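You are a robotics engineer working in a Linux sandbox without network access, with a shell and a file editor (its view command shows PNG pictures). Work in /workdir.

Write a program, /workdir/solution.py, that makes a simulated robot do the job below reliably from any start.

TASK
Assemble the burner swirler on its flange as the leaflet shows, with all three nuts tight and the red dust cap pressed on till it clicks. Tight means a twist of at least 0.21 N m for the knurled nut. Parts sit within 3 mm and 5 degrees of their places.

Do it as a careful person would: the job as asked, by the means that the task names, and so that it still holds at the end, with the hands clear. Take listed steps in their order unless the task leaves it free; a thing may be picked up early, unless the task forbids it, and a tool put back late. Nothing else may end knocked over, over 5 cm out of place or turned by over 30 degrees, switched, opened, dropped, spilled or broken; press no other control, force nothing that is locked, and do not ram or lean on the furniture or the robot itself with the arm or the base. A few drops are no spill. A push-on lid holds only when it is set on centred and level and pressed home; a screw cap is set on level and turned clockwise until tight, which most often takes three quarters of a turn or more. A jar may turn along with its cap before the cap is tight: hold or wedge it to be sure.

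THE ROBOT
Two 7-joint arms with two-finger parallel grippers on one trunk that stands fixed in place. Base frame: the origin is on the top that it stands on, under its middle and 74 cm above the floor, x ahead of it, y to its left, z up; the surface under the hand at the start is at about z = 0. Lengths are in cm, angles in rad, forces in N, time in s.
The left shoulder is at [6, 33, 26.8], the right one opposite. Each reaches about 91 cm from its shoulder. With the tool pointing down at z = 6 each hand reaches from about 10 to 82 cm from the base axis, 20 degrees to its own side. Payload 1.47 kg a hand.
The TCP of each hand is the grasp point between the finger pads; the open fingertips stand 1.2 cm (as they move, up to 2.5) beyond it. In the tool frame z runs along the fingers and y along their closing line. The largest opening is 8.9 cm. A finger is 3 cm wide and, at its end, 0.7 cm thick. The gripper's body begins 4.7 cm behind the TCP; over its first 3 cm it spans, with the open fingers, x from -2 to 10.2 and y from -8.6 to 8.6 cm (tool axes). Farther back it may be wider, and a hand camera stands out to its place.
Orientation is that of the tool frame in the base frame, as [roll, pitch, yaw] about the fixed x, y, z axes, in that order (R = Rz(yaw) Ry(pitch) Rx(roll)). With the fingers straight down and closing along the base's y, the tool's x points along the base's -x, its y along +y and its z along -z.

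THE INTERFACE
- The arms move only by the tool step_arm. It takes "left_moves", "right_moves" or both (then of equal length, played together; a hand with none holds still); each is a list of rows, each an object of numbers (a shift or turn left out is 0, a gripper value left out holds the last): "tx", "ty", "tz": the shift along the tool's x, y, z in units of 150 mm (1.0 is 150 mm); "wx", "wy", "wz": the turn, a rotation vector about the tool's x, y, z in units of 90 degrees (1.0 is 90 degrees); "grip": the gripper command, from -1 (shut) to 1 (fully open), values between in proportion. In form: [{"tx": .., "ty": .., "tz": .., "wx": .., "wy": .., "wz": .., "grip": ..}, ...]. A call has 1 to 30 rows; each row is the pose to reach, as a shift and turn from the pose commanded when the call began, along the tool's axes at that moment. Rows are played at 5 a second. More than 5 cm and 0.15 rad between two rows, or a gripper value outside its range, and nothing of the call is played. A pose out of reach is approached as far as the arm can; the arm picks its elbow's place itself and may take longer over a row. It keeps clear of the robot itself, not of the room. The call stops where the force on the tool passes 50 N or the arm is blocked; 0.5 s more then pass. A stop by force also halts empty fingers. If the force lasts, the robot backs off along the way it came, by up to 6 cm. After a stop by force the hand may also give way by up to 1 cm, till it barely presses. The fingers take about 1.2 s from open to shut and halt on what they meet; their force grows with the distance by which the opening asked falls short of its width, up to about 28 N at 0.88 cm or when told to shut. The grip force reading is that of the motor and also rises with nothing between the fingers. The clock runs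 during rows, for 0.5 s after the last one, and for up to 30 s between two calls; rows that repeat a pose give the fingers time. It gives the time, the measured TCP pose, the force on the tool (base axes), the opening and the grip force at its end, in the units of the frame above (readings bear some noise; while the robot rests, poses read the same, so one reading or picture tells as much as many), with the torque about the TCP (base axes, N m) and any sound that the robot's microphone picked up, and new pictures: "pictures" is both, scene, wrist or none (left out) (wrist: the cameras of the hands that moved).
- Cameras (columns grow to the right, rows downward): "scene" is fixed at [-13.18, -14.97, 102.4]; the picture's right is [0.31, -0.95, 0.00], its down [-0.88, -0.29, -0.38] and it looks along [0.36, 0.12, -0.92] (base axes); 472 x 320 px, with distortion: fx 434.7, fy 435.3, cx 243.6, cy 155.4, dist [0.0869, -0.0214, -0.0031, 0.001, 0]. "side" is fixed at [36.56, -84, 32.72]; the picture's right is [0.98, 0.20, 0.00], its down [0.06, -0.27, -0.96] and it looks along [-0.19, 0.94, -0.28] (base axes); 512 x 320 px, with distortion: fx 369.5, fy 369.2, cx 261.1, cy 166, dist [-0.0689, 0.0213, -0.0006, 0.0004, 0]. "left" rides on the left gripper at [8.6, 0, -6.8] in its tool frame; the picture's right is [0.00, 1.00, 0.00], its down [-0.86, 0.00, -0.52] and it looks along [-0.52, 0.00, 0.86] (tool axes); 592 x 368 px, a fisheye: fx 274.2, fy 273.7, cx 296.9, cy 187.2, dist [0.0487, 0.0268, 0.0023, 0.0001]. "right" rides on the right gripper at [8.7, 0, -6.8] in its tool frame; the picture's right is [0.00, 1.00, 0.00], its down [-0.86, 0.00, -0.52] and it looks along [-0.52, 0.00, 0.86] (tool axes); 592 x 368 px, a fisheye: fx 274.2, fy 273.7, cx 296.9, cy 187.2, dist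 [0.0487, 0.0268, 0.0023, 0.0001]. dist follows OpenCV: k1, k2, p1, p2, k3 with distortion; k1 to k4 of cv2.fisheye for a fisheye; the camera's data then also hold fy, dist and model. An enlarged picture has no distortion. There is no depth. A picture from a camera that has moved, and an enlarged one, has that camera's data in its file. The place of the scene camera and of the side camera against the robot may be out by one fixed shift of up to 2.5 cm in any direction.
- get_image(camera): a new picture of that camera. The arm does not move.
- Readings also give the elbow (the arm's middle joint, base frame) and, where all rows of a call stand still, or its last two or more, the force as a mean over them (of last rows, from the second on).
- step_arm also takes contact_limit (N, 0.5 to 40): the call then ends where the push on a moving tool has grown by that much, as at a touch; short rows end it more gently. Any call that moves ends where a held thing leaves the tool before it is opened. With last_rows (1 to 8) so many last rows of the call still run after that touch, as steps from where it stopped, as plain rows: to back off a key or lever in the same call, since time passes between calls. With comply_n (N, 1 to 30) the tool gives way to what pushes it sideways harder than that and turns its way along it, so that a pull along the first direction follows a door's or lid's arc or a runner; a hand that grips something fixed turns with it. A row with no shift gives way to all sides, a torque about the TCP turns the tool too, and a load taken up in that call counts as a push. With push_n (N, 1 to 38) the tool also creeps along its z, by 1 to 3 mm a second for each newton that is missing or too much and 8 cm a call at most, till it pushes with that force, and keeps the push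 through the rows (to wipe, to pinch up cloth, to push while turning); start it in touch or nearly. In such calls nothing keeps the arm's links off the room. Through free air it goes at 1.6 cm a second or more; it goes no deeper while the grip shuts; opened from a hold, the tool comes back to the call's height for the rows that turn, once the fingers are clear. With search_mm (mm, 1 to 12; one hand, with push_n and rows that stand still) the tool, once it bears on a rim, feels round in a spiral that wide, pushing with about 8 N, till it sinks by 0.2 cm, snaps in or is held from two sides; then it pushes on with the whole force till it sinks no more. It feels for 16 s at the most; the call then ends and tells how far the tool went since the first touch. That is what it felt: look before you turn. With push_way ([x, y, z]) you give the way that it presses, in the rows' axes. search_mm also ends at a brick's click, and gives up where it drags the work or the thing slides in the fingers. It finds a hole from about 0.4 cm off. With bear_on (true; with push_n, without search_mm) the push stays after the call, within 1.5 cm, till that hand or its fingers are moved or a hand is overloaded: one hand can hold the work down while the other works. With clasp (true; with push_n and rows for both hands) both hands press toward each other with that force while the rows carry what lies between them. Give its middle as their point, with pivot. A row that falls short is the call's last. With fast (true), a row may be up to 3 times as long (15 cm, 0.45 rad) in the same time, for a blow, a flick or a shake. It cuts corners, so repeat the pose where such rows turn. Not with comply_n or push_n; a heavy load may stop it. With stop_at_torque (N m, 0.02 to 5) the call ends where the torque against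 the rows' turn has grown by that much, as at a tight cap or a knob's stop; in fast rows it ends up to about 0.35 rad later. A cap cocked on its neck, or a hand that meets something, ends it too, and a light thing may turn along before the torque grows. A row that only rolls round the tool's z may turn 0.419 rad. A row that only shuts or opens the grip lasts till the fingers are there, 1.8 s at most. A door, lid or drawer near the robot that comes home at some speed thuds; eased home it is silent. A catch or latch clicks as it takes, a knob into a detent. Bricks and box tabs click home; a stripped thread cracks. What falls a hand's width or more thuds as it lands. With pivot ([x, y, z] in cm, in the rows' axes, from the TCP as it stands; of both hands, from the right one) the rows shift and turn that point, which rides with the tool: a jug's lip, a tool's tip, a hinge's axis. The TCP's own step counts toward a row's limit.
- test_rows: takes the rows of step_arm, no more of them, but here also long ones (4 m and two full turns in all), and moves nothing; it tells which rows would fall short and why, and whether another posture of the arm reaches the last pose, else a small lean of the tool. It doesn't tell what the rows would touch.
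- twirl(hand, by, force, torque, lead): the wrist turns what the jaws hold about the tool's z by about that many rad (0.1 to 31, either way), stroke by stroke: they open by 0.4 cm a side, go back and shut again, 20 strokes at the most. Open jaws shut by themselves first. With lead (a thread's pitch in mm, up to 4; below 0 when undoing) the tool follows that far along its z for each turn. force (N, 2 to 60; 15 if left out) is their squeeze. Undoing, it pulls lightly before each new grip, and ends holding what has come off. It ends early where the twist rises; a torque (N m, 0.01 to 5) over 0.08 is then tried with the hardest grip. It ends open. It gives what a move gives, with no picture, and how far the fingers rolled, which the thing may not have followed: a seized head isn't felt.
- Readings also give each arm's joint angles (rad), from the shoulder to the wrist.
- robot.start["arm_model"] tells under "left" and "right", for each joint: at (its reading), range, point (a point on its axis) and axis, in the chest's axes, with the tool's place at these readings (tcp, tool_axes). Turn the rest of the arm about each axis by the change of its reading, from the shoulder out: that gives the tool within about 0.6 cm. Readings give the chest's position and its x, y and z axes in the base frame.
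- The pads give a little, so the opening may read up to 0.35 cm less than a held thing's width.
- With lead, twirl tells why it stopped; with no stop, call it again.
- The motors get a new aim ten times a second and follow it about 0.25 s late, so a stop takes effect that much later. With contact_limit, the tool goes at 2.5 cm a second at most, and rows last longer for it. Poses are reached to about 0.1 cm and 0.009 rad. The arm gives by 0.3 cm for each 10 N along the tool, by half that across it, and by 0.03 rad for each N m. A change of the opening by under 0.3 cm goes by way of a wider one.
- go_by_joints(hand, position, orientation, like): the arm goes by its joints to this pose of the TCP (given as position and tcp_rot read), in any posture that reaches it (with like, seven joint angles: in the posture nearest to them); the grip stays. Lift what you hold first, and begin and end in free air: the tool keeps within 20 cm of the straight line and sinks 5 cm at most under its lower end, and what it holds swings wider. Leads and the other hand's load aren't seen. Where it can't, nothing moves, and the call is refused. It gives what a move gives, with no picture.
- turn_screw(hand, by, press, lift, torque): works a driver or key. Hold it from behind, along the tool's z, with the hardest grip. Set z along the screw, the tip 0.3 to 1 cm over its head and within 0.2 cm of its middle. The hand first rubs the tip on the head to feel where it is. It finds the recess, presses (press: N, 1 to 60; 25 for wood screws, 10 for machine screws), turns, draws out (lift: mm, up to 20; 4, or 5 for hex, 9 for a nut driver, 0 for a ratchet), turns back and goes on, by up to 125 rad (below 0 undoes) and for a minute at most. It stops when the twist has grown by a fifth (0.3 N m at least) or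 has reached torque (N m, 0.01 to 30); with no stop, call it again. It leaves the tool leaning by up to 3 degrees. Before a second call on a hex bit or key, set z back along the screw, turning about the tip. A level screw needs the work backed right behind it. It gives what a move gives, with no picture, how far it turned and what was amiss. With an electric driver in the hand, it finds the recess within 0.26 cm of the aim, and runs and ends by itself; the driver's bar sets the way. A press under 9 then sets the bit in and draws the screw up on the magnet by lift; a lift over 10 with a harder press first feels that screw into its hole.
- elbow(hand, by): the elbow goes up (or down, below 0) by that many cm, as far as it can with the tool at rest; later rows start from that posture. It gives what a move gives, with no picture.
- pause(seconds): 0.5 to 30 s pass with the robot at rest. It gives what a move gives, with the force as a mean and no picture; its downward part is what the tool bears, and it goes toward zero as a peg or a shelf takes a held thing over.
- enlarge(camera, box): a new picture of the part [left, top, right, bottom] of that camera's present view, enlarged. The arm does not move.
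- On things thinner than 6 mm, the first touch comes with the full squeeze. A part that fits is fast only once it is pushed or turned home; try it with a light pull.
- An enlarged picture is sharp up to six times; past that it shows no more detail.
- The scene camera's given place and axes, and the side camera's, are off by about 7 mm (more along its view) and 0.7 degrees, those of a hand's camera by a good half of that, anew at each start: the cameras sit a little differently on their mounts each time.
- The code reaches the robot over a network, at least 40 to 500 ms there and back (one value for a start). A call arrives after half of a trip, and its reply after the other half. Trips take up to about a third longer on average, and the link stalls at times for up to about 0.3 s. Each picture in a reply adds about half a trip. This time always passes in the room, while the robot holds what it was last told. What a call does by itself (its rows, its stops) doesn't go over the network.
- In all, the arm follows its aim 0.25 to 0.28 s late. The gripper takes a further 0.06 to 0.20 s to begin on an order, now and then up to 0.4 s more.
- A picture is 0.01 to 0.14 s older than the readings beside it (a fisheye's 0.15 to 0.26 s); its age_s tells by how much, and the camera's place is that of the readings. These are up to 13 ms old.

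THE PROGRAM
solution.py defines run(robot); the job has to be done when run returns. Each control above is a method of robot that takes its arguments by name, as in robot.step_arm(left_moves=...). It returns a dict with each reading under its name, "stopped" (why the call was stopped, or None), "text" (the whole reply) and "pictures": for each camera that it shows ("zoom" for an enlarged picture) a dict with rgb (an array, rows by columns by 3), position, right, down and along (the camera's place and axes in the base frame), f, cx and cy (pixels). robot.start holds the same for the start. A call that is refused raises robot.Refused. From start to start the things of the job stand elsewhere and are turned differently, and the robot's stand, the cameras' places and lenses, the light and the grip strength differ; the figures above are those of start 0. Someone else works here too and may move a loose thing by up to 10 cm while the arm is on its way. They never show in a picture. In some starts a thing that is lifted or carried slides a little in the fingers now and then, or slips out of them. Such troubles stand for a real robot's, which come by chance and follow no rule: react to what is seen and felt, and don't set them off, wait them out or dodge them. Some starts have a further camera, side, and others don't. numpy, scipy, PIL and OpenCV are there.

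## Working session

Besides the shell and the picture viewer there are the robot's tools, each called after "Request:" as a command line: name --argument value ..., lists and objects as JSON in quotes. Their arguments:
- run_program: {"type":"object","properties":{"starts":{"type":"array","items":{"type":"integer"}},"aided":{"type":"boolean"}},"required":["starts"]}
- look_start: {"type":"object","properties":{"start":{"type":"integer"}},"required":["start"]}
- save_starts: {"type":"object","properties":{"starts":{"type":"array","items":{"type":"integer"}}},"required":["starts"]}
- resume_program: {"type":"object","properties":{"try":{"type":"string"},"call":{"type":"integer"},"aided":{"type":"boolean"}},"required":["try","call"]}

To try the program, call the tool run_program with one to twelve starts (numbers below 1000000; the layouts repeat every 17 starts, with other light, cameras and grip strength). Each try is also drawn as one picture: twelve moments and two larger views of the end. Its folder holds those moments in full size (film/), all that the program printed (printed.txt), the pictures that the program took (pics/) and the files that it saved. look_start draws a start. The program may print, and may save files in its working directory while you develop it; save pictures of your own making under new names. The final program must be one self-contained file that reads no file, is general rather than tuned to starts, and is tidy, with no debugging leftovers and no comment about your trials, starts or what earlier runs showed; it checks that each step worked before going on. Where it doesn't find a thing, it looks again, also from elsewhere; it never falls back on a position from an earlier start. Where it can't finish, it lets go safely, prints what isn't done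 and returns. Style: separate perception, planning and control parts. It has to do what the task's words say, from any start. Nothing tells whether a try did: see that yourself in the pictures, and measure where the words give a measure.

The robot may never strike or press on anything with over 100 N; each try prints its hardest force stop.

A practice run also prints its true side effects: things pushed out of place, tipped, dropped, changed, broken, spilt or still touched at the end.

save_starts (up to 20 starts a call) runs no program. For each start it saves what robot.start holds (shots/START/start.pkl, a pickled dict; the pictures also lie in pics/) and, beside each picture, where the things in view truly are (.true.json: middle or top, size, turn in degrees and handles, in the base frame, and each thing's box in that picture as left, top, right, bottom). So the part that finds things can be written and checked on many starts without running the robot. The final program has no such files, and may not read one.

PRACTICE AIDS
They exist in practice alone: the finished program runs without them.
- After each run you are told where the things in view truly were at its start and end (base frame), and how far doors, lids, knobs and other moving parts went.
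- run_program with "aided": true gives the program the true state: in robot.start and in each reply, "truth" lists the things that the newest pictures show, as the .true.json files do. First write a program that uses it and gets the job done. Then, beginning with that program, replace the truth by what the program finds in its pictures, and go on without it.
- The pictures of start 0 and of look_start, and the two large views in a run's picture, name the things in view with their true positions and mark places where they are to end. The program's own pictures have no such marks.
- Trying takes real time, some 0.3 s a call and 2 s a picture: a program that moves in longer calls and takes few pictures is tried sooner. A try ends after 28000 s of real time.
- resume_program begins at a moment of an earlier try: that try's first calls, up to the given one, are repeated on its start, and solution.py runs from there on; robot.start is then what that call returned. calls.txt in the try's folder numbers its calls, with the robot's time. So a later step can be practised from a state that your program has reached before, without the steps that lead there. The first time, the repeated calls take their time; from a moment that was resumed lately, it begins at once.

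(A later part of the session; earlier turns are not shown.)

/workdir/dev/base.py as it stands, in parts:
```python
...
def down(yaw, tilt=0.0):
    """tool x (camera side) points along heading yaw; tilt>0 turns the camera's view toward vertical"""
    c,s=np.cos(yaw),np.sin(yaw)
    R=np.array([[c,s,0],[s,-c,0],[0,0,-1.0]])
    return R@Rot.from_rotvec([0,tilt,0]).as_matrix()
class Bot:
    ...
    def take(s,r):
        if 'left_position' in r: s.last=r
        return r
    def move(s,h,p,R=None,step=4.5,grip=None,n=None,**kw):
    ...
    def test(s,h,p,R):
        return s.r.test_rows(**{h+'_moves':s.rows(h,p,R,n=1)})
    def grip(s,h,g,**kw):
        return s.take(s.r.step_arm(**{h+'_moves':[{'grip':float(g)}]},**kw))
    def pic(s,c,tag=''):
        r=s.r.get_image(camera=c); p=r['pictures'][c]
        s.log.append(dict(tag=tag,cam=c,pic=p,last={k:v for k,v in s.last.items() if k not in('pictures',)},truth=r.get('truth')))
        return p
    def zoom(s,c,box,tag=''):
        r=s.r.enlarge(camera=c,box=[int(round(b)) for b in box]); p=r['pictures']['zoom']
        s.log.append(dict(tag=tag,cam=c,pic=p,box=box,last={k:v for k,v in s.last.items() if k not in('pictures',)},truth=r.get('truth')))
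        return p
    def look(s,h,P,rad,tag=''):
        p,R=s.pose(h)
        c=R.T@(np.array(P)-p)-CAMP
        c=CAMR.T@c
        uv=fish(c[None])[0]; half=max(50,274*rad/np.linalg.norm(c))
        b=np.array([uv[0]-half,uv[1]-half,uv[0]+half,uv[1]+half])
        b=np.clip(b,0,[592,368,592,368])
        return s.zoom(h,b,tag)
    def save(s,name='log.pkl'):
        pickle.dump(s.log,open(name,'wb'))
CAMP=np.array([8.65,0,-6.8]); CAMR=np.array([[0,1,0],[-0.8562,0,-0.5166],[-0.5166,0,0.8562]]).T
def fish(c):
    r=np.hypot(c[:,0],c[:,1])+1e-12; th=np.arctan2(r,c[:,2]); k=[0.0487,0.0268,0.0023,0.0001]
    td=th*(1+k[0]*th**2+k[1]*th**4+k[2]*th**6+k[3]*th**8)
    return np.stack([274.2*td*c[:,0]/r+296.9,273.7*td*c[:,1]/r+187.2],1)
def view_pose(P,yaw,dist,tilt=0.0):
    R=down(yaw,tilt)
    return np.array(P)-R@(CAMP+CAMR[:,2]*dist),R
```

```bash
cd /workdir; cat > dev/sheet.py <<'EOF'
import sys,cv2,glob,numpy as np
def sheet(ims,out,cols=4,w=480,h=480,labels=None):
    cells=[]
    for i,im in enumerate(ims):
        s=min(w/im.shape[1],h/im.shape[0]); im=cv2.resize(im,None,fx=s,fy=s,interpolation=cv2.INTER_AREA)
        c=np.zeros((h,w,3),np.uint8); c[:im.shape[0],:im.shape[1]]=im[:h,:w]
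        cv2.putText(c,str(labels[i] if labels else i),(5,18),0,0.55,(0,255,255),1); cells.append(c)
    while len(cells)%cols: cells.append(cells[0]*0)
    cv2.imwrite(out,np.vstack([np.hstack(cells[r:r+cols]) for r in range(0,len(cells),cols)]))
if __name__=='__main__':
    cols,w,h=map(int,sys.argv[1:4]); fs=sys.argv[4:]
    sheet([cv2.imread(f) for f in fs],'/workdir/tmp/a.png',cols,w,h,[f.split('/')[-1][:-4] for f in fs])
EOF
python3 dev/sheet.py 4 500 500 $(ls runs/003_start15/pics/*.png | grep -v 000_); grep -E "^(nozzle|ring|cone|rack|flange|leaflet)|left_position|left_tcp|left_joint|left joints" runs/003_start15/printed.txt | head -50
```

```text
nozzle [38.718 59.6   11.924] every row is in reach
left_position: [38.68, 59.6, 11.89]
left_tcp_rot: [3.141, 0.0, -3.142]
left_joint angles: [-0.88, 0.003, 0.195, 2.379, 0.0, 0.759, 2.459]
left joints allow a turn about the tool's z of: [5.411, -0.524]
nozzle [33.101 59.6    9.092] every row is in reach
left_position: [33.07, 59.64, 9.04]
left_tcp_rot: [-3.141, 0.609, 3.14]
left_joint angles: [-0.784, -0.143, -0.113, 2.737, 1.288, 0.469, 1.079]
left joints allow a turn about the tool's z of: [4.014, -1.92]
ring [30.418 59.2   10.824] every row is in reach
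left_position: [30.47, 59.2, 10.89]
left_tcp_rot: [-3.14, -0.002, -3.138]
left_joint angles: [-1.021, -0.176, 0.204, 2.606, 0.056, 0.71, 2.285]
left joints allow a turn about the tool's z of: [5.411, -0.873]
cone [21.619 52.225 11.924] every row is in reach
left_position: [21.63, 52.11, 11.8]
left_tcp_rot: [3.14, 0.0, -2.791]
left_joint angles: [-1.07, -0.67, 0.215, 2.944, 0.175, 0.864, 2.477]
left joints allow a turn about the tool's z of: [6.283, -1.396]
cone [26.842 54.125 11.316] every row is in reach
left_position: [26.88, 54.08, 11.31]
left_tcp_rot: [3.141, -0.539, -2.793]
left_joint angles: [-1.157, 0.023, 0.489, 2.368, -0.178, 1.274, 2.925]
left joints allow a turn about the tool's z of: [5.934, 0.0]
rack [31.735 40.    17.805] every row is in reach
left_position: [32.0, 40.01, 17.82]
left_tcp_rot: [3.14, 0.002, -3.14]
left_joint angles: [-0.761, -0.752, 0.469, 2.759, 0.353, 1.101, 2.573]
left joints allow a turn about the tool's z of: [6.283, -1.396]
flange [39.066 16.3   15.716] every row is in reach
left_position: [39.1, 16.19, 15.73]
left_tcp_rot: [-3.14, -0.538, -3.141]
left_joint angles: [-1.609, -0.543, 1.799, 2.011, 0.562, 1.618, 3.063]
left joints allow a turn about the tool's z of: [6.283, -0.349]
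flange [30.935 16.3   15.605] every row is in reach
left_position: [30.88, 16.43, 15.56]
left_tcp_rot: [3.141, 0.007, 3.14]
left_joint angles: [-0.59, -1.07, 1.054, 2.658, 0.899, 1.339, 2.978]
left joints allow a turn about the tool's z of: [6.283, -0.175]
leaflet [47.812 18.    28.222] every row is in reach
left_position: [47.97, 18.09, 28.32]
left_tcp_rot: [-3.141, 0.433, -3.14]
left_joint angles: [-0.92, -0.951, 1.037, 2.346, 0.904, 1.042, 2.852]
left joints allow a turn about the tool's z of: [6.283, -0.349]
left_position: [30.06, 50.1, 30.1]
left_tcp_rot: [-3.138, 0.002, -3.14]
left_joint angles: [-1.131, -0.695, 0.372, 2.384, 0.241, 1.422, 2.265]
left_position: [30.06, 50.1, 30.11]
left_tcp_rot: [-3.14, 0.002, 3.141]
```

View /workdir/tmp/a.png

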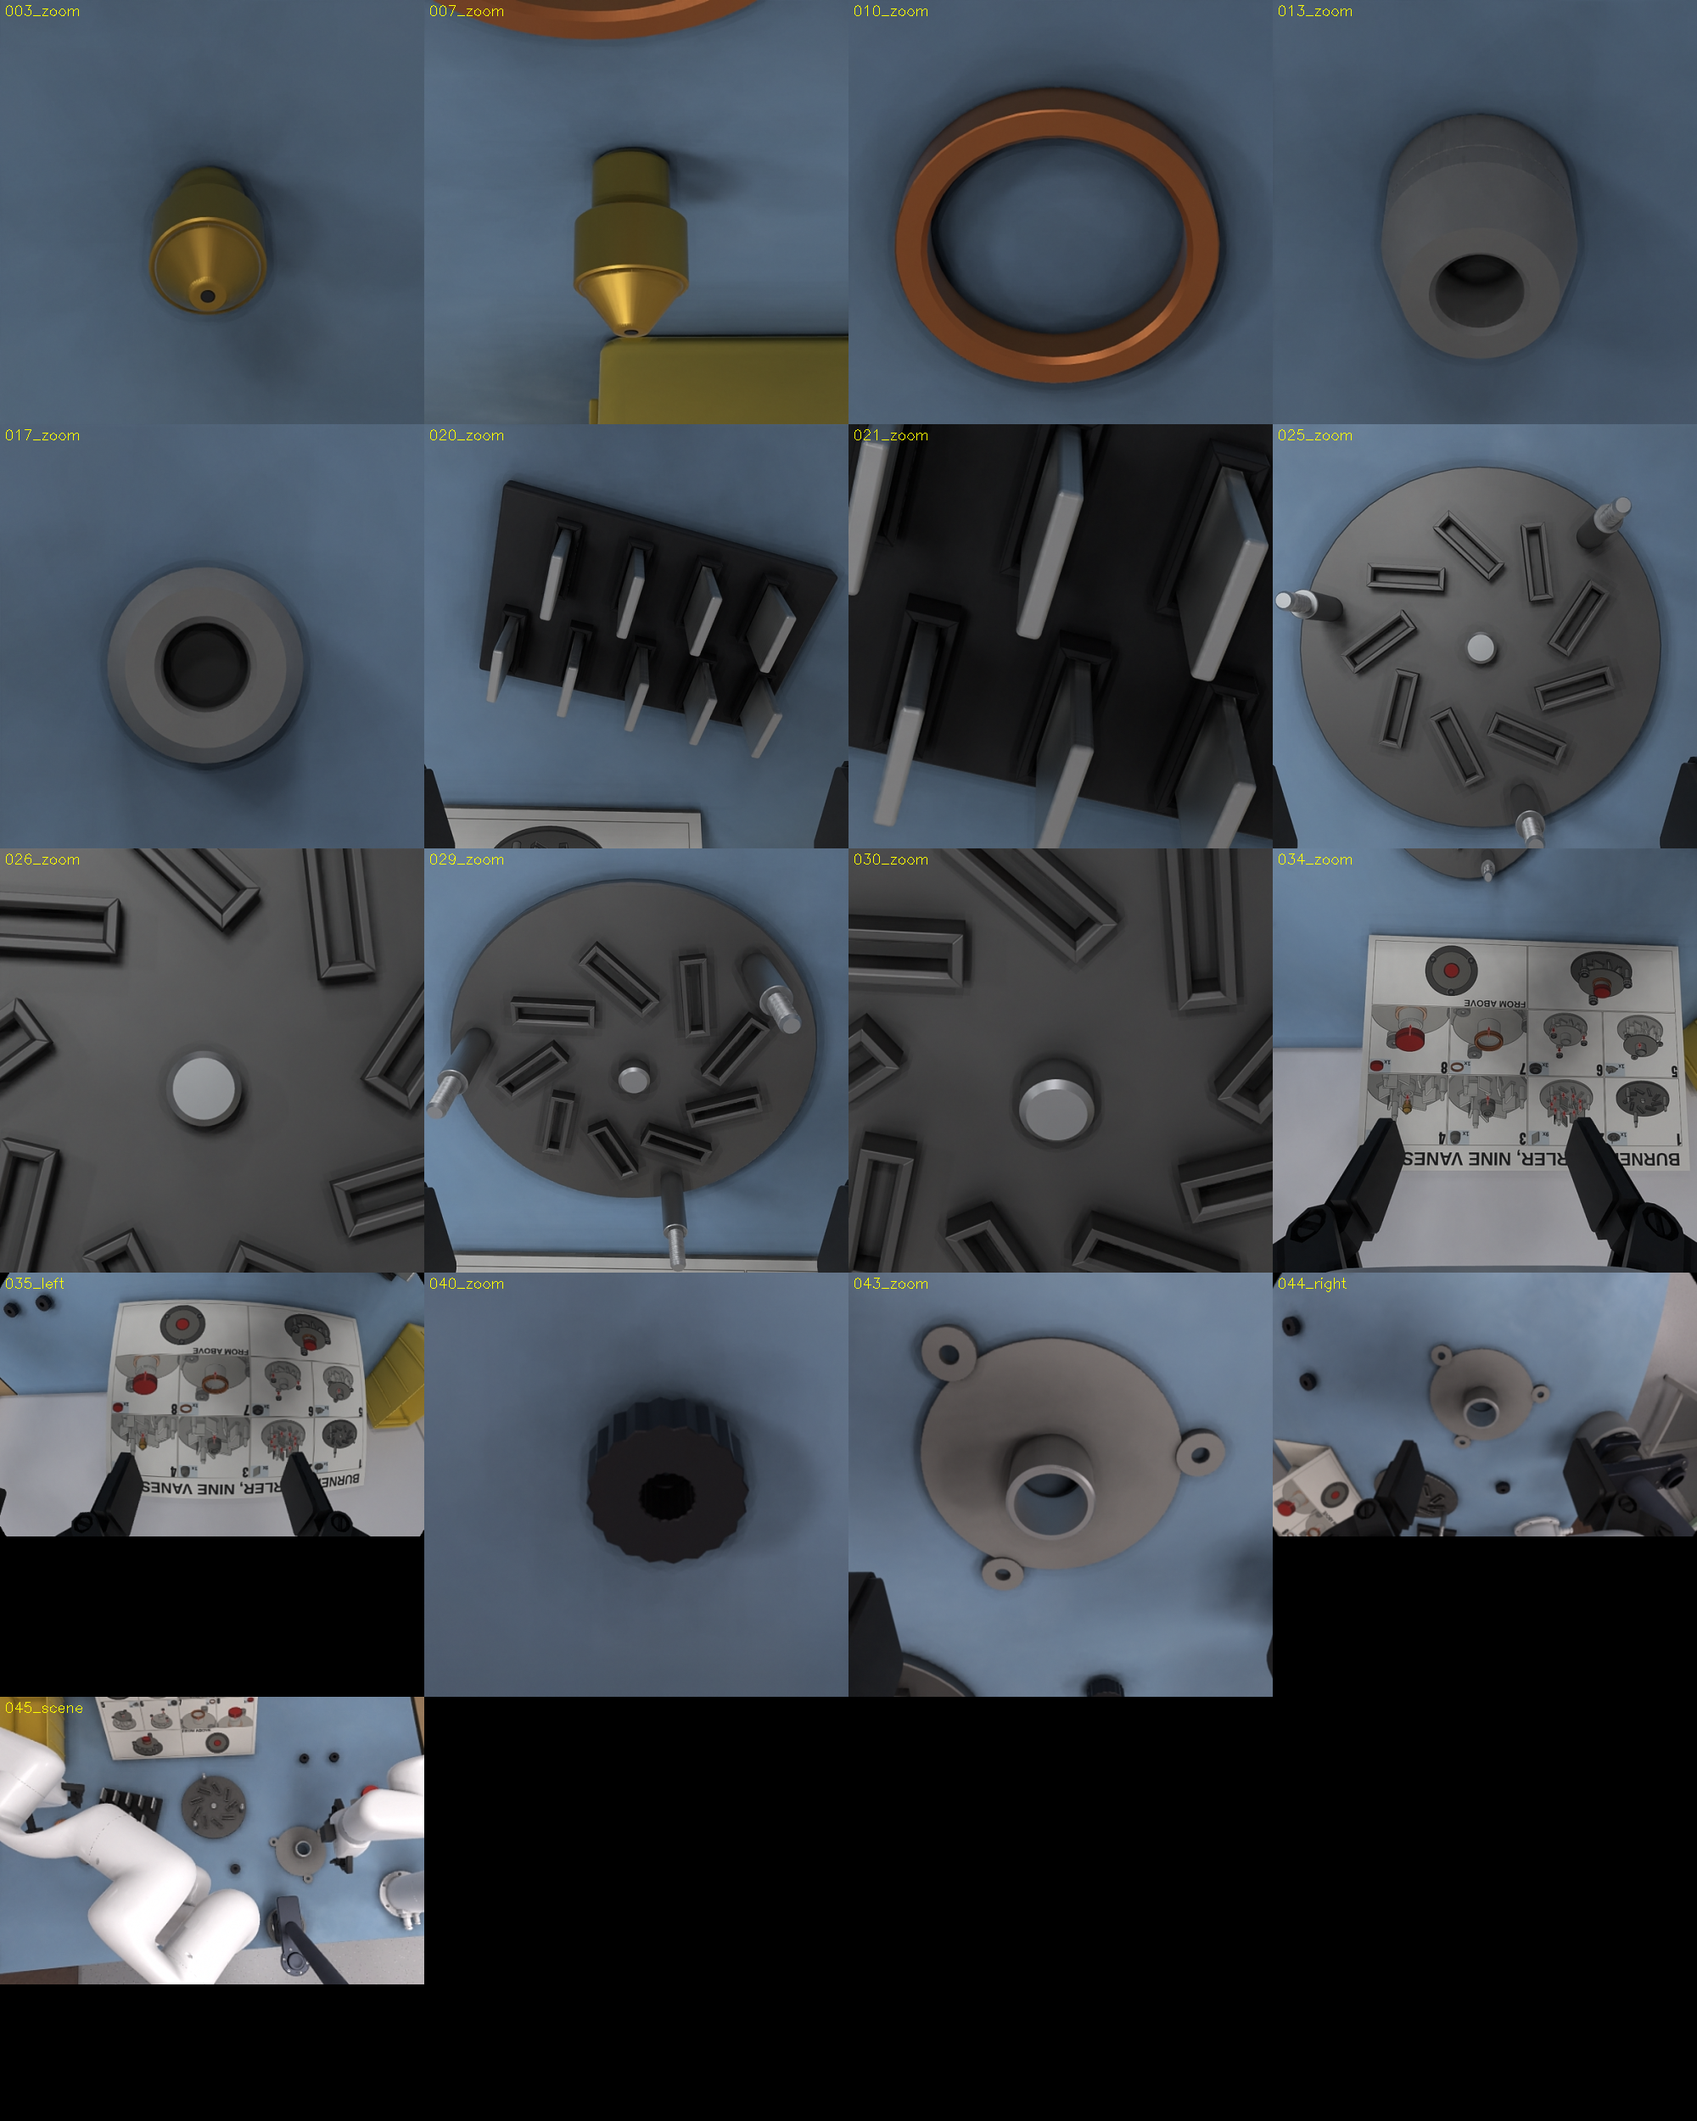

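```bash
cd /workdir
cat > solution.py <<'EOF'
import sys; sys.path.insert(0,'/workdir/dev')
from base import *
def run(robot):
    b=Bot(robot)
    def v(h,P,yaw,dist,tilt,rad,tag):
        p,R=view_pose(P,np.radians(yaw),dist,np.radians(tilt))
        t=b.test(h,p,R)['text']
        print(tag,yaw,p,t)
        if 'every row' not in t: return
        r=b.move(h,p,R); print(r[h+'_position'],r[h+'_tcp_rot'],r[h+'_joint angles'],r['stopped'])
        r=b.take(robot.pause(seconds=0.5)); print(r[h+'_position'],r[h+'_tcp_rot'])
        b.look(h,P,rad,tag)
    b.move('right',[40,-35,30],down(np.radians(150)))
    F=[35.2,16.3,2]
    b.move('left',[36,35,30],down(np.radians(-150)))
    for yaw,dist,tilt in ((-150,28,0),(-110,27,31),(-70,27,0),(-30,35,0),(10,27,15),(50,27,0),(90,27,0),(90,24,31)):
        v('left',F,yaw,dist,tilt,11,'flange')
    for g in (1,0.5,0,-0.5,-0.8,-1):
        r=b.grip('left',g); print(g,r['left_opening'],r['left_finger_force'])
        b.pic('left','fingers')
    b.zoom('left',[216,200,376,360],'fingers')
    b.grip('left',1)
    b.move('left',[36,45,25],down(np.radians(0)))
    b.move('right',[35,-10,30],down(np.radians(150)))
    for yaw,dist,tilt in ((150,28,0),(110,27,31),(60,27,0),(10,32,0),(-40,27,0),(-90,27,15)):
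        v('right',F,yaw,dist,tilt,11,'flange')
    b.move('right',[30,-10,30],down(np.radians(-60)))
    for yaw,dist,tilt in ((-60,25,0),(-20,25,31),(40,27,0),(0,25,-20)):
        v('right',[19.1,-7.4,1],yaw,dist,tilt,10,'cover')
    b.pic('right','pole')
    b.move('right',[35,-20,30],down(np.radians(0)))
    b.pic('right','pole'); b.pic('scene'); b.pic('side')
    b.save()
EOF
```

```text
(no output)
```

Request:
run_program --starts '[15]'

```text
start 15: the program ran to its end; ended at 86 s after 81 calls; force stops 0; side effects: none; picture: runs/004_start15/film.png
truly, at the start (base frame, cm): burner flange middle [35.2, 16.3, 3.5], turned -74.0 degrees; swirl vane middle [40.3, 47.0, 3.2], turned -16.0 degrees; swirl vane middle [39.3, 43.5, 3.2], turned -16.0 degrees; swirl vane middle [38.3, 40.1, 3.2], turned -16.0 degrees; swirl vane middle [37.4, 36.6, 3.2], turned -16.0 degrees; swirl vane middle [36.4, 33.1, 3.2], turned -16.0 degrees; swirl vane middle [34.6, 46.7, 3.2], turned -16.0 degrees; swirl vane middle [33.6, 43.3, 3.2], turned -16.0 degrees; swirl vane middle [32.7, 39.8, 3.2], turned -16.0 degrees; swirl vane middle [31.7, 36.3, 3.2], turned -16.0 degrees; hub cone middle [23.2, 52.8, 1.6], turned 40.0 degrees; fuel nozzle middle [40.4, 59.6, 1.6], turned 179.0 degrees; outlet cover middle [19.1, -7.4, 2.0], turned 97.0 degrees; copper seal ring middle [32.1, 59.2, 0.5], turned -84.0 degrees; knurled nut middle [16.6, 11.8, 0.8], turned -52.0 degrees; knurled nut middle [47.1, -20.3, 0.8], turned 122.0 degrees
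truly, at the end (base frame, cm): burner flange middle [35.2, 16.3, 3.5], turned -74.0 degrees; swirl vane middle [40.3, 47.0, 3.2], turned -16.0 degrees; swirl vane middle [39.3, 43.5, 3.2], turned -16.0 degrees; swirl vane middle [38.3, 40.1, 3.2], turned -16.0 degrees; swirl vane middle [37.4, 36.6, 3.2], turned -16.0 degrees; swirl vane middle [36.4, 33.1, 3.2], turned -16.0 degrees; swirl vane middle [34.6, 46.7, 3.2], turned -16.0 degrees; swirl vane middle [33.6, 43.3, 3.2], turned -16.0 degrees; swirl vane middle [32.7, 39.8, 3.2], turned -16.0 degrees; swirl vane middle [31.7, 36.3, 3.2], turned -16.0 degrees; hub cone middle [23.2, 52.8, 1.6], turned 40.0 degrees; fuel nozzle middle [40.4, 59.6, 1.6], turned 179.0 degrees; outlet cover middle [19.1, -7.4, 2.0], turned 97.0 degrees; copper seal ring middle [32.1, 59.2, 0.5], turned -84.0 degrees; knurled nut middle [16.6, 11.8, 0.8], turned -52.0 degrees; knurled nut middle [47.1, -20.3, 0.8], turned 122.0 degrees
43, 18.42] [-3.14, 0.0, 0.874]
flange 90 [35.2   21.598 18.317] every row is in reach
[35.15, 21.68, 18.36] [3.14, 0.0, 1.567] [-0.503, -0.714, 0.796, 2.609, 0.541, 1.138, 1.475] None
[35.2, 21.68, 18.38] [3.14, 0.0, 1.569]
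flange 90 [35.2   12.432 15.716] every row is in reach
[35.23, 12.55, 15.74] [3.14, -0.543, 1.573] [-0.85, -0.735, 1.525, 2.238, 0.286, 1.29, 1.984] None
[35.25, 12.46, 15.78] [3.139, -0.539, 1.571]
1 8.87 0.0
0.5 6.69 0.0
0 4.49 0.0
-0.5 2.2 0.2
-0.8 0.98 0.1
-1 0.0 17.4
flange 150 [30.164 19.207 19.174] every row is in reach
[30.31, 19.02, 19.36] [3.14, 0.0, 2.618] [0.651, 0.435, 0.585, 1.644, -0.26, 1.14, -1.316] None
[30.3, 19.02, 19.36] [3.14, 0.001, 2.618]
flange 110 [36.521 12.67  18.716] every row is in reach
[36.5, 12.55, 18.77] [3.141, -0.543, 1.922] [0.216, 0.194, 0.656, 2.091, 0.564, 0.705, -1.475] None
[36.53, 12.62, 18.75] [3.141, -0.543, 1.922]
flange 60 [37.849 20.888 18.317] every row is in reach
[37.87, 20.89, 18.29] [-3.14, -0.002, 1.044] [0.813, 0.593, 0.309, 1.377, -0.183, 1.197, 0.096] None
[37.83, 20.91, 18.33] [-3.14, -0.003, 1.047]
flange 10 [42.961 17.669 22.598] every row is in reach
[42.97, 17.76, 22.54] [-3.14, 0.0, 0.173] [0.838, 0.567, 0.15, 1.274, -0.084, 1.304, 0.815] None
[43.03, 17.77, 22.62] [-3.14, -0.002, 0.175]
flange -40 [39.259 12.894 18.317] every row is in reach
[39.33, 12.95, 18.28] [-3.141, -0.002, -0.696] [0.92, 0.365, 0.028, 1.698, -0.012, 1.08, 1.649] None
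[39.35, 12.97, 18.29] [-3.141, -0.002, -0.696]
flange -90 [35.2   15.406 19.133] every row is in reach
[35.2, 15.47, 19.18] [-3.14, -0.258, -1.569] [1.147, 0.552, -0.093, 1.365, -0.079, 1.452, 2.649] None
[35.2, 15.47, 19.17] [-3.14, -0.257, -1.569]
cover -60 [ 21.233 -11.094  15.605] every row is in reach
[21.24, -10.96, 15.73] [3.141, -0.004, -1.045] [1.084, -0.649, -0.117, 2.815, -0.089, 0.976, 2.086] None
[21.24, -10.97, 15.73] [-3.141, 0.0, -1.045]
cover -20 [15.467 -6.078 15.716] every row is in reach
[15.45, -6.04, 15.8] [3.141, -0.539, -0.349] [1.23, -0.436, 0.354, 2.697, -0.415, 1.075, 2.129] None
[15.45, -6.04, 15.8] [3.141, -0.539, -0.349]
cover 40 [23.159 -3.994 17.317] every row is in reach
[23.2, -3.96, 17.38] [-3.136, 0.002, 0.703] [1.461, -0.417, -0.41, 2.58, -0.194, 0.958, 0.49] None
[23.17, -3.97, 17.37] [-3.138, 0.001, 0.7]
cover 0 [28.103 -7.4   13.265] every row is in reach
[28.08, -7.41, 13.34] [-3.138, 0.344, 0.0] [1.332, -0.127, -0.604, 2.431, 0.182, 1.079, 0.635] None
[28.07, -7.39, 13.37] [-3.138, 0.342, 0.002]
```

```bash
cd /workdir; python3 dev/sheet.py 6 330 330 $(ls runs/004_start15/pics/*.png | grep -v 000_); python3 -c "
import pickle,sys
sys.path.insert(0,'dev')
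from base import *
L=pickle.load(open('runs/004_start15/log.pkl','rb'))
for e in L:
    if e['cam'] in('left','right'):
        h=e['cam'];p=e['pic'];R=Rot.from_euler('xyz',e['last'][h+'_tcp_rot']).as_matrix()
        C=np.stack([p['right'],p['down'],p['along']],1)
        print(e['tag'],h,R.T@(p['position']-e['last'][h+'_position']),Rot.from_matrix(CAMR.T@R.T@C).as_rotvec(),p['f'],p['cx'],p['cy'],e.get('box'),p['rgb'].shape)
" | head -24
```

```text
flange left [ 8.709  0.003 -6.82 ] [-0.003  0.001 -0.001] 659.2 292.7 297.8 [186.885  75.46  409.402 297.978] (592, 592, 3)
flange left [ 8.68   0.015 -6.84 ] [-0.003  0.001 -0.001] 659.2 297.0 294.9 [185.494  76.341 407.974 298.82 ] (592, 592, 3)
flange left [ 8.689  0.028 -6.793] [-0.002 -0.002 -0.001] 572.6 298.2 296.3 [170.637  61.904 421.225 312.492] (592, 592, 3)
fingers left [ 8.728  0.039 -6.84 ] [-0.002 -0.002 -0.001] 274.2 296.9 187.2 None (368, 592, 3)
fingers left [ 8.714  0.029 -6.836] [-0.002 -0.002 -0.001] 274.2 296.9 187.2 None (368, 592, 3)
fingers left [ 8.714  0.029 -6.836] [-0.002 -0.002 -0.001] 274.2 296.9 187.2 None (368, 592, 3)
fingers left [ 8.72   0.029 -6.845] [-0.002 -0.002 -0.001] 274.2 296.9 187.2 None (368, 592, 3)
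fingers left [ 8.714  0.029 -6.836] [-0.002 -0.002 -0.001] 274.2 296.9 187.2 None (368, 592, 3)
fingers left [ 8.714  0.029 -6.836] [-0.002 -0.002 -0.001] 274.2 296.9 187.2 None (368, 592, 3)
fingers left [ 8.714  0.029 -6.836] [-0.002 -0.002 -0.001] 867.8 299.3 -40.9 [216, 200, 376, 360] (592, 592, 3)
flange right [ 8.758  0.112 -6.729] [-0.001 -0.002 -0.002] 688.3 294.0 303.9 [190.089  76.857 405.016 291.785] (592, 592, 3)
flange right [ 8.77   0.063 -6.679] [-0.002 -0.001 -0.001] 663.2 295.5 296.4 [185.515  75.559 408.437 298.482] (592, 592, 3)
flange right [ 8.757 -0.08  -6.704] [-0.003  0.001 -0.001] 659.2 294.0 294.9 [185.929  76.2   408.974 299.245] (592, 592, 3)
flange right [ 8.666 -0.126 -6.722] [-0.001  0.002  0.001] 804.5 292.2 293.1 [203.916  94.114 391.886 282.085] (592, 592, 3)
flange right [ 8.528 -0.107 -6.693] [-0.     0.004  0.001] 655.3 292.6 293.5 [186.415  76.217 409.72  299.523] (592, 592, 3)
flange right [ 8.5    0.041 -6.772] [0.002 0.001 0.   ] 659.2 294.0 300.8 [185.512  74.016 408.788 297.292] (592, 592, 3)
cover right [ 8.543 -0.041 -6.72 ] [0.002 0.002 0.001] 673.6 294.0 300.8 [188.275  76.162 407.011 294.898] (592, 592, 3)
cover right [ 8.569 -0.13  -6.772] [-0.     0.002 -0.001] 674.0 295.5 297.9 [187.86   77.282 406.402 295.825] (592, 592, 3)
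cover right [ 8.727 -0.133 -6.698] [-0.002  0.002 -0.   ] 738.6 293.8 296.5 [196.226  85.683 398.796 288.252] (592, 592, 3)
cover right [ 8.683 -0.143 -6.71 ] [-0.002  0.002  0.   ] 673.3 294.1 294.9 [188.081  77.916 406.698 296.534] (592, 592, 3)
pole right [ 8.683 -0.143 -6.71 ] [-0.002  0.002  0.   ] 274.2 296.9 187.2 None (368, 592, 3)
pole right [ 8.72  -0.174 -6.719] [-0.001  0.004  0.002] 274.2 296.9 187.2 None (368, 592, 3)
```

View /workdir/tmp/a.png

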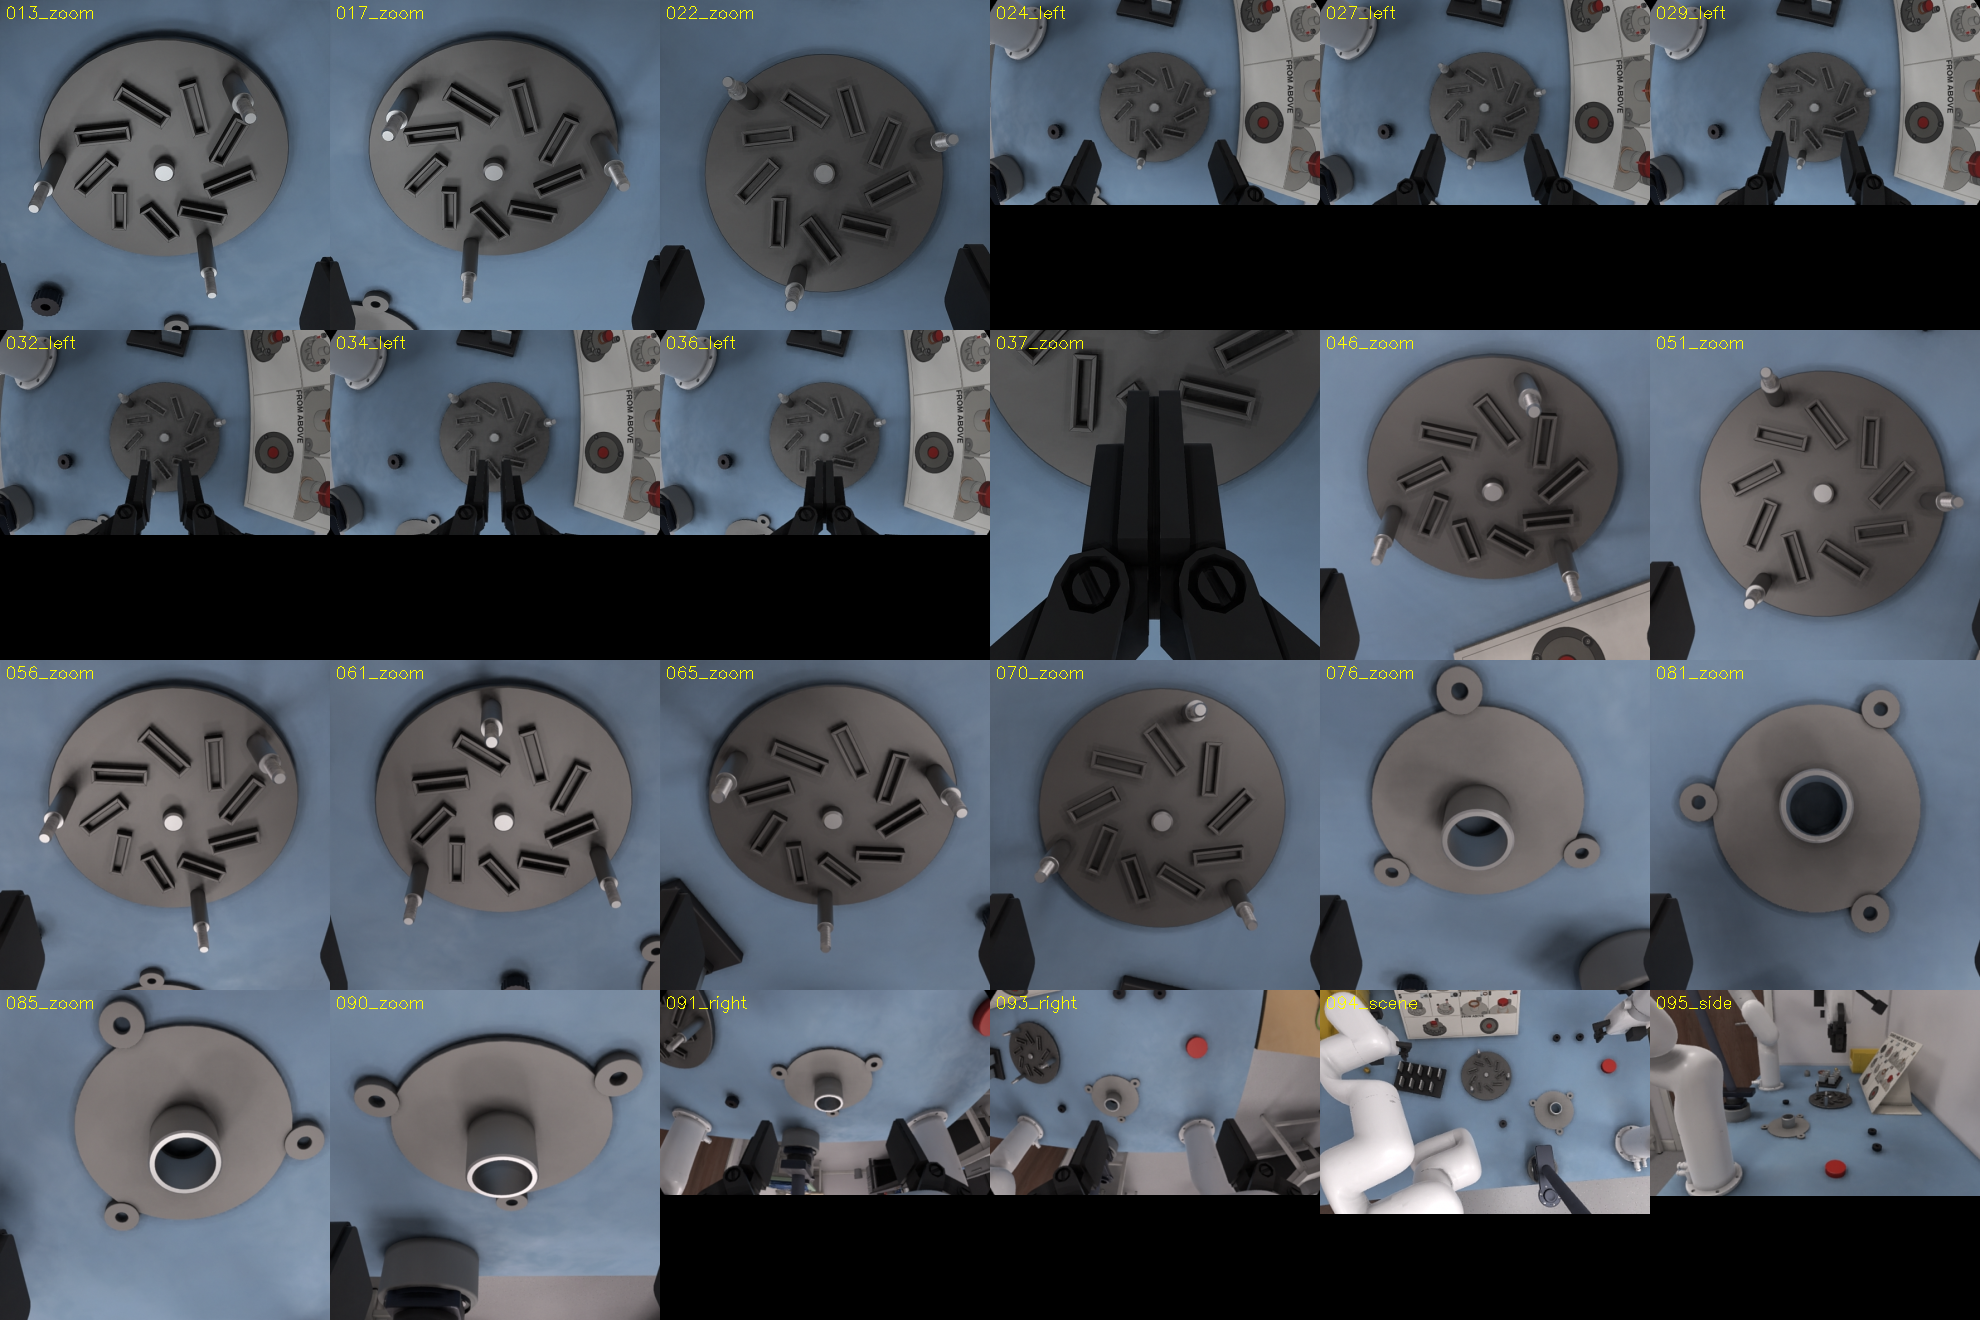

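```bash
cd /workdir; cat > dev/geo.py <<'EOF'
from base import *
from scipy.optimize import least_squares
from scipy.ndimage import map_coordinates, gaussian_filter
def orth(C):
    u,_,vt=np.linalg.svd(C); return u@vt
class V:
    def __init__(s,e,src='pic'):
        p=e['pic']; s.e=e; s.h=e['cam']; s.p=p
        s.pos=np.array(p['position'],float); s.C=orth(np.stack([p['right'],p['down'],p['along']],1))
        if src=='tcp':
            R=Rot.from_euler('xyz',e['last'][s.h+'_tcp_rot']).as_matrix()
            s.pos=np.array(e['last'][s.h+'_position'])+R@CAMP; s.C=R@orth(CAMR)
        s.rgb=p['rgb']; s.g=gaussian_filter(s.rgb.astype(float),(0.8,0.8,0))
        s.fish=p.get('model')=='fisheye'
    def cam(s,cal):
        return s.pos+s.C@cal[:3], s.C@Rot.from_rotvec(cal[3:6]).as_matrix()
    def proj(s,P,cal=np.zeros(6)):
        o,C=s.cam(cal); c=(np.atleast_2d(P)-o)@C
        if s.fish: return fish(c)
        if s.p.get('model')=='radial':
            return cv2.projectPoints(c,np.zeros(3),np.zeros(3),np.array([[s.p['f'],0,s.p['cx']],[0,s.p['fy'],s.p['cy']],[0,0,1]]),np.array(s.p['dist']))[0][:,0]
        return s.p['f']*c[:,:2]/c[:,2:]+[s.p['cx'],s.p['cy']]
    def rect(s,c,half,z,res=0.025,yaw=0,cal=np.zeros(6)):
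        a=np.arange(-half,half,res); X,Y=np.meshgrid(a,-a)
        cs,sn=np.cos(yaw),np.sin(yaw)
        P=np.stack([c[0]+cs*X-sn*Y,c[1]+sn*X+cs*Y,X*0+z],-1).reshape(-1,3)
        uv=s.proj(P,cal).reshape(*X.shape,2).astype(np.float32)
        return cv2.remap(s.rgb,uv[...,0],uv[...,1],cv2.INTER_CUBIC)
def load(run,tag=None,src='pic'):
    import glob
    L=pickle.load(open(glob.glob(f'/workdir/runs/{run:03d}_*/log.pkl')[0],'rb'))
    return [V(e,src) for e in L if tag is None or e['tag']==tag]
def grid(im,half,res):
    im=im.copy()
    for k in range(-int(half),int(half)+1):
        q=int(round((k+half)/res))
        cv2.line(im,(q,0),(q,8 if k else im.shape[0]),(255,255,0),1); cv2.line(im,(0,q),(8 if k else im.shape[0],q),(255,255,0),1)
    return im
EOF
cat > tmp/t.py <<'EOF'
import sys; sys.path.insert(0,'dev')
from geo import *
vs=load(3,'flange')
im=vs[0].rect([35.2,16.3],10,1.4,0.02,np.radians(-74))
im=np.clip(im*2.0,0,255).astype(np.uint8)
cv2.imwrite('tmp/a.png',grid(im,10,0.02)[:,:,::-1])
EOF
python3 tmp/t.py
```

```text
(no output)
```

View /workdir/tmp/a.png

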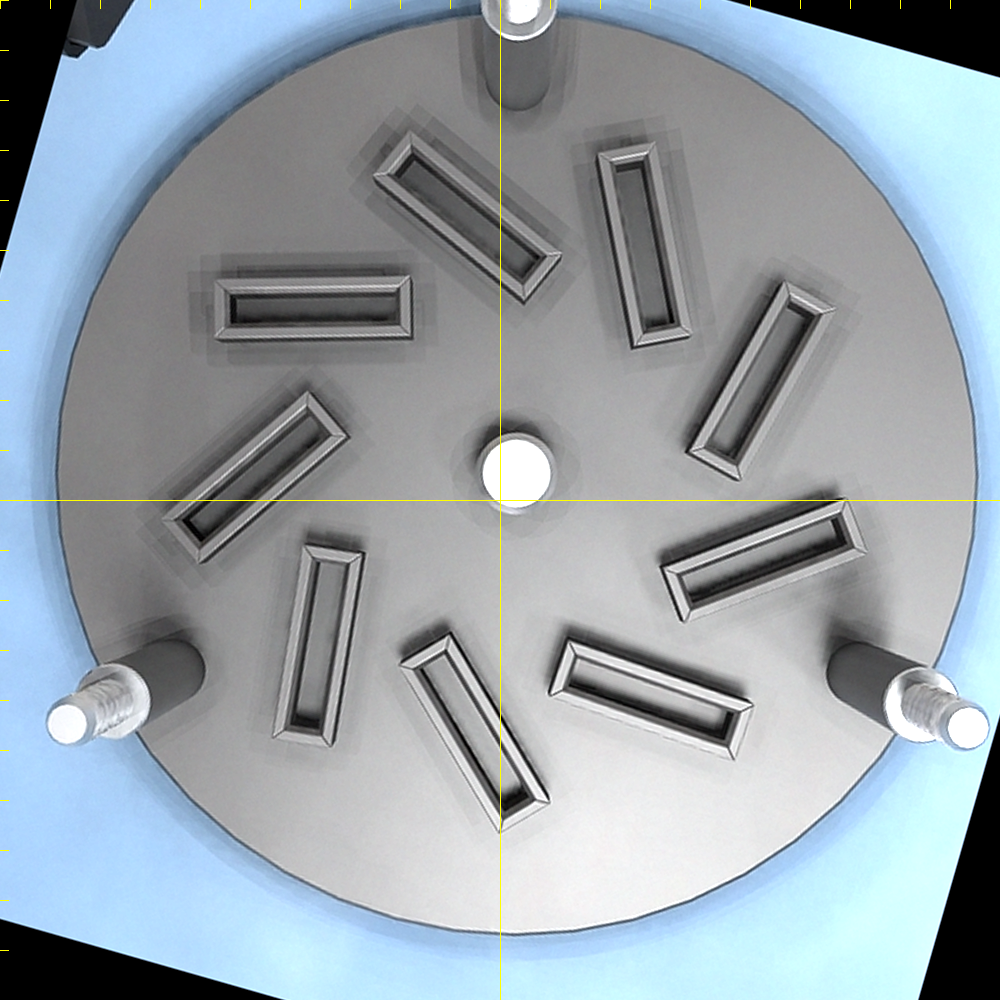

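```bash
cd /workdir; cat >> dev/geo.py <<'EOF'
def circle(c,r,n=48):
    a=np.linspace(0,2*np.pi,n,endpoint=False); d=np.stack([np.cos(a),np.sin(a),0*a],1)
    return np.array(c)+r*d, np.stack([-d[:,1],d[:,0],0*a],1), d
def find_edges(v,uv,nn,rng,step=0.5):
    t=np.arange(-rng-1,rng+1.01,step)
    Q=(uv[:,None]+nn[:,None]*t[None,:,None]).astype(np.float32)
    I=np.stack([map_coordinates(v.g[...,k],[Q[...,1],Q[...,0]],order=1,cval=np.nan) for k in range(3)],-1)
    G=np.linalg.norm(I[:,2:]-I[:,:-2],axis=2)/(2*step); t=t[1:-1]
    G=np.nan_to_num(G)
    pk=(G[:,1:-1]>=G[:,:-2])&(G[:,1:-1]>=G[:,2:])
    S=G[:,1:-1]*pk*np.exp(-0.5*(t[1:-1]/rng)**2)
    k=S.argmax(1)+1; i=np.arange(len(uv))
    a,b,c=G[i,k-1],G[i,k],G[i,k+1]
    off=t[k]+step*0.5*(a-c)/np.minimum(a-2*b+c,-1e-6)
    ok=(S.max(1)>1.5)
    return off,ok,b
def fit(model,x0,rngs=(12,8,5,3,2,2),prior=None,free=None):
    """model(x)-> list of (view,cal,P,T,mask)"""
    x=np.array(x0,float); free=np.arange(len(x)) if free is None else np.array(free)
    for rng in rngs:
        obs=[]
        for v,cal,P,T,m in model(x):
            uv=v.proj(P,cal); tt=v.proj(P+0.01*T,cal)-uv; tt/=np.linalg.norm(tt,axis=1,keepdims=True)+1e-9
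            nn=np.stack([-tt[:,1],tt[:,0]],1)
            off,ok,g=find_edges(v,uv,nn,rng)
            obs.append((uv+nn*off[:,None],nn,ok&m))
        def res(y,split=False):
            z=x.copy(); z[free]=y
            r=[((v.proj(P,cal)-q)*nn).sum(1)[ok] for (v,cal,P,T,m),(q,nn,ok) in zip(model(z),obs)]
            if split: return r
            return np.concatenate(r+([prior(z)] if prior else []))
        s=least_squares(res,x[free],loss='cauchy',f_scale=max(0.4,rng/5),diff_step=None,max_nfev=12,x_scale='jac')
        x[free]=s.x
    return x,res(s.x,True)
def draw(model,x,k=1):
    ims=[]
    for v,cal,P,T,m in model(x):
        im=cv2.resize(np.clip(255*(v.rgb/255.)**0.7,0,255).astype(np.uint8),None,fx=k,fy=k,interpolation=cv2.INTER_CUBIC)[:,:,::-1].copy()
        for u in (v.proj(P[m],cal)+0.5)*k-0.5:
            if np.all(np.abs(u)<1e4): cv2.circle(im,(int(u[0]*16),int(u[1]*16)),12,(0,0,255),-1,cv2.LINE_AA,4)
        ims.append(im)
    return ims
EOF
cat > tmp/t.py <<'EOF'
import sys; sys.path.insert(0,'dev')
from geo import *
from sheet import sheet
for src in ('pic','tcp'):
    vs=load(4,'flange',src)
    # x: calL(6) calR(6) fx fy yaw | Rdisc zdisc rpin zpin Rstud rstud zstud | z0
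    def model(x):
        out=[]
        for v in vs:
            cal=x[:6] if v.h=='left' else x[6:12]
            c=np.array([x[12],x[13],0]); 
            P,T,D=circle(c+[0,0,x[16]],x[15],120); far=((P-v.pos)[:,:2]*D[:,:2]).sum(1)>1
            Ps=[P];Ts=[T];M=[far]
            P,T,D=circle(c+[0,0,x[18]],x[17],32); Ps.append(P);Ts.append(T);M.append(np.ones(32,bool))
            for k in range(3):
                a=x[14]+np.pi/2+k*2*np.pi/3
                P,T,D=circle(c+[x[19]*np.cos(a),x[19]*np.sin(a),x[21]],x[20],24); Ps.append(P);Ts.append(T);M.append(np.ones(24,bool))
            out.append((v,cal,np.vstack(Ps),np.vstack(Ts),np.concatenate(M)))
        return out
    x0=[0]*12+[35.2,16.3,np.radians(-74),9.4,0.8,0.68,1.7,8.1,0.32,7.0]
    pr=lambda z:np.r_[z[[0,1,2,6,7,8]]/0.4,z[[3,4,5,9,10,11]]/0.007]
    x,r=fit(model,x0,(25,18,12),pr,range(15))
    x,r=fit(model,x,(12,8,5,3,2,2),pr)
    print(src,x[:6],x[6:12],x[12:14],np.degrees(x[14]),x[15:]); print([round(float(np.median(abs(q))),2) for q in r])
    if src=='pic': sheet(draw(model,x)[:9],'tmp/a.png',3,592,592)
EOF
python3 tmp/t.py
```

```text
pic [ 0.01  -0.544 -0.009  0.005  0.002  0.003] [-0.527  0.324 -0.162  0.005 -0.003  0.009] [35.169 16.34 ] -74.3994726127777 [9.318 0.973 0.655 1.98  8.019 0.297 7.039]
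[0.94, 0.33, 0.22, 0.29, 0.19, 0.2, 0.21, 0.48, 0.23]
tcp [-0.002 -0.507  0.103  0.003  0.004  0.002] [-0.515  0.294  0.036  0.005 -0.003  0.009] [35.208 16.256] -74.42733022517557 [9.281 0.95  0.651 1.967 7.981 0.296 7.002]
[0.13, 0.36, 0.32, 0.42, 0.29, 0.23, 0.22, 0.48, 0.23]
```

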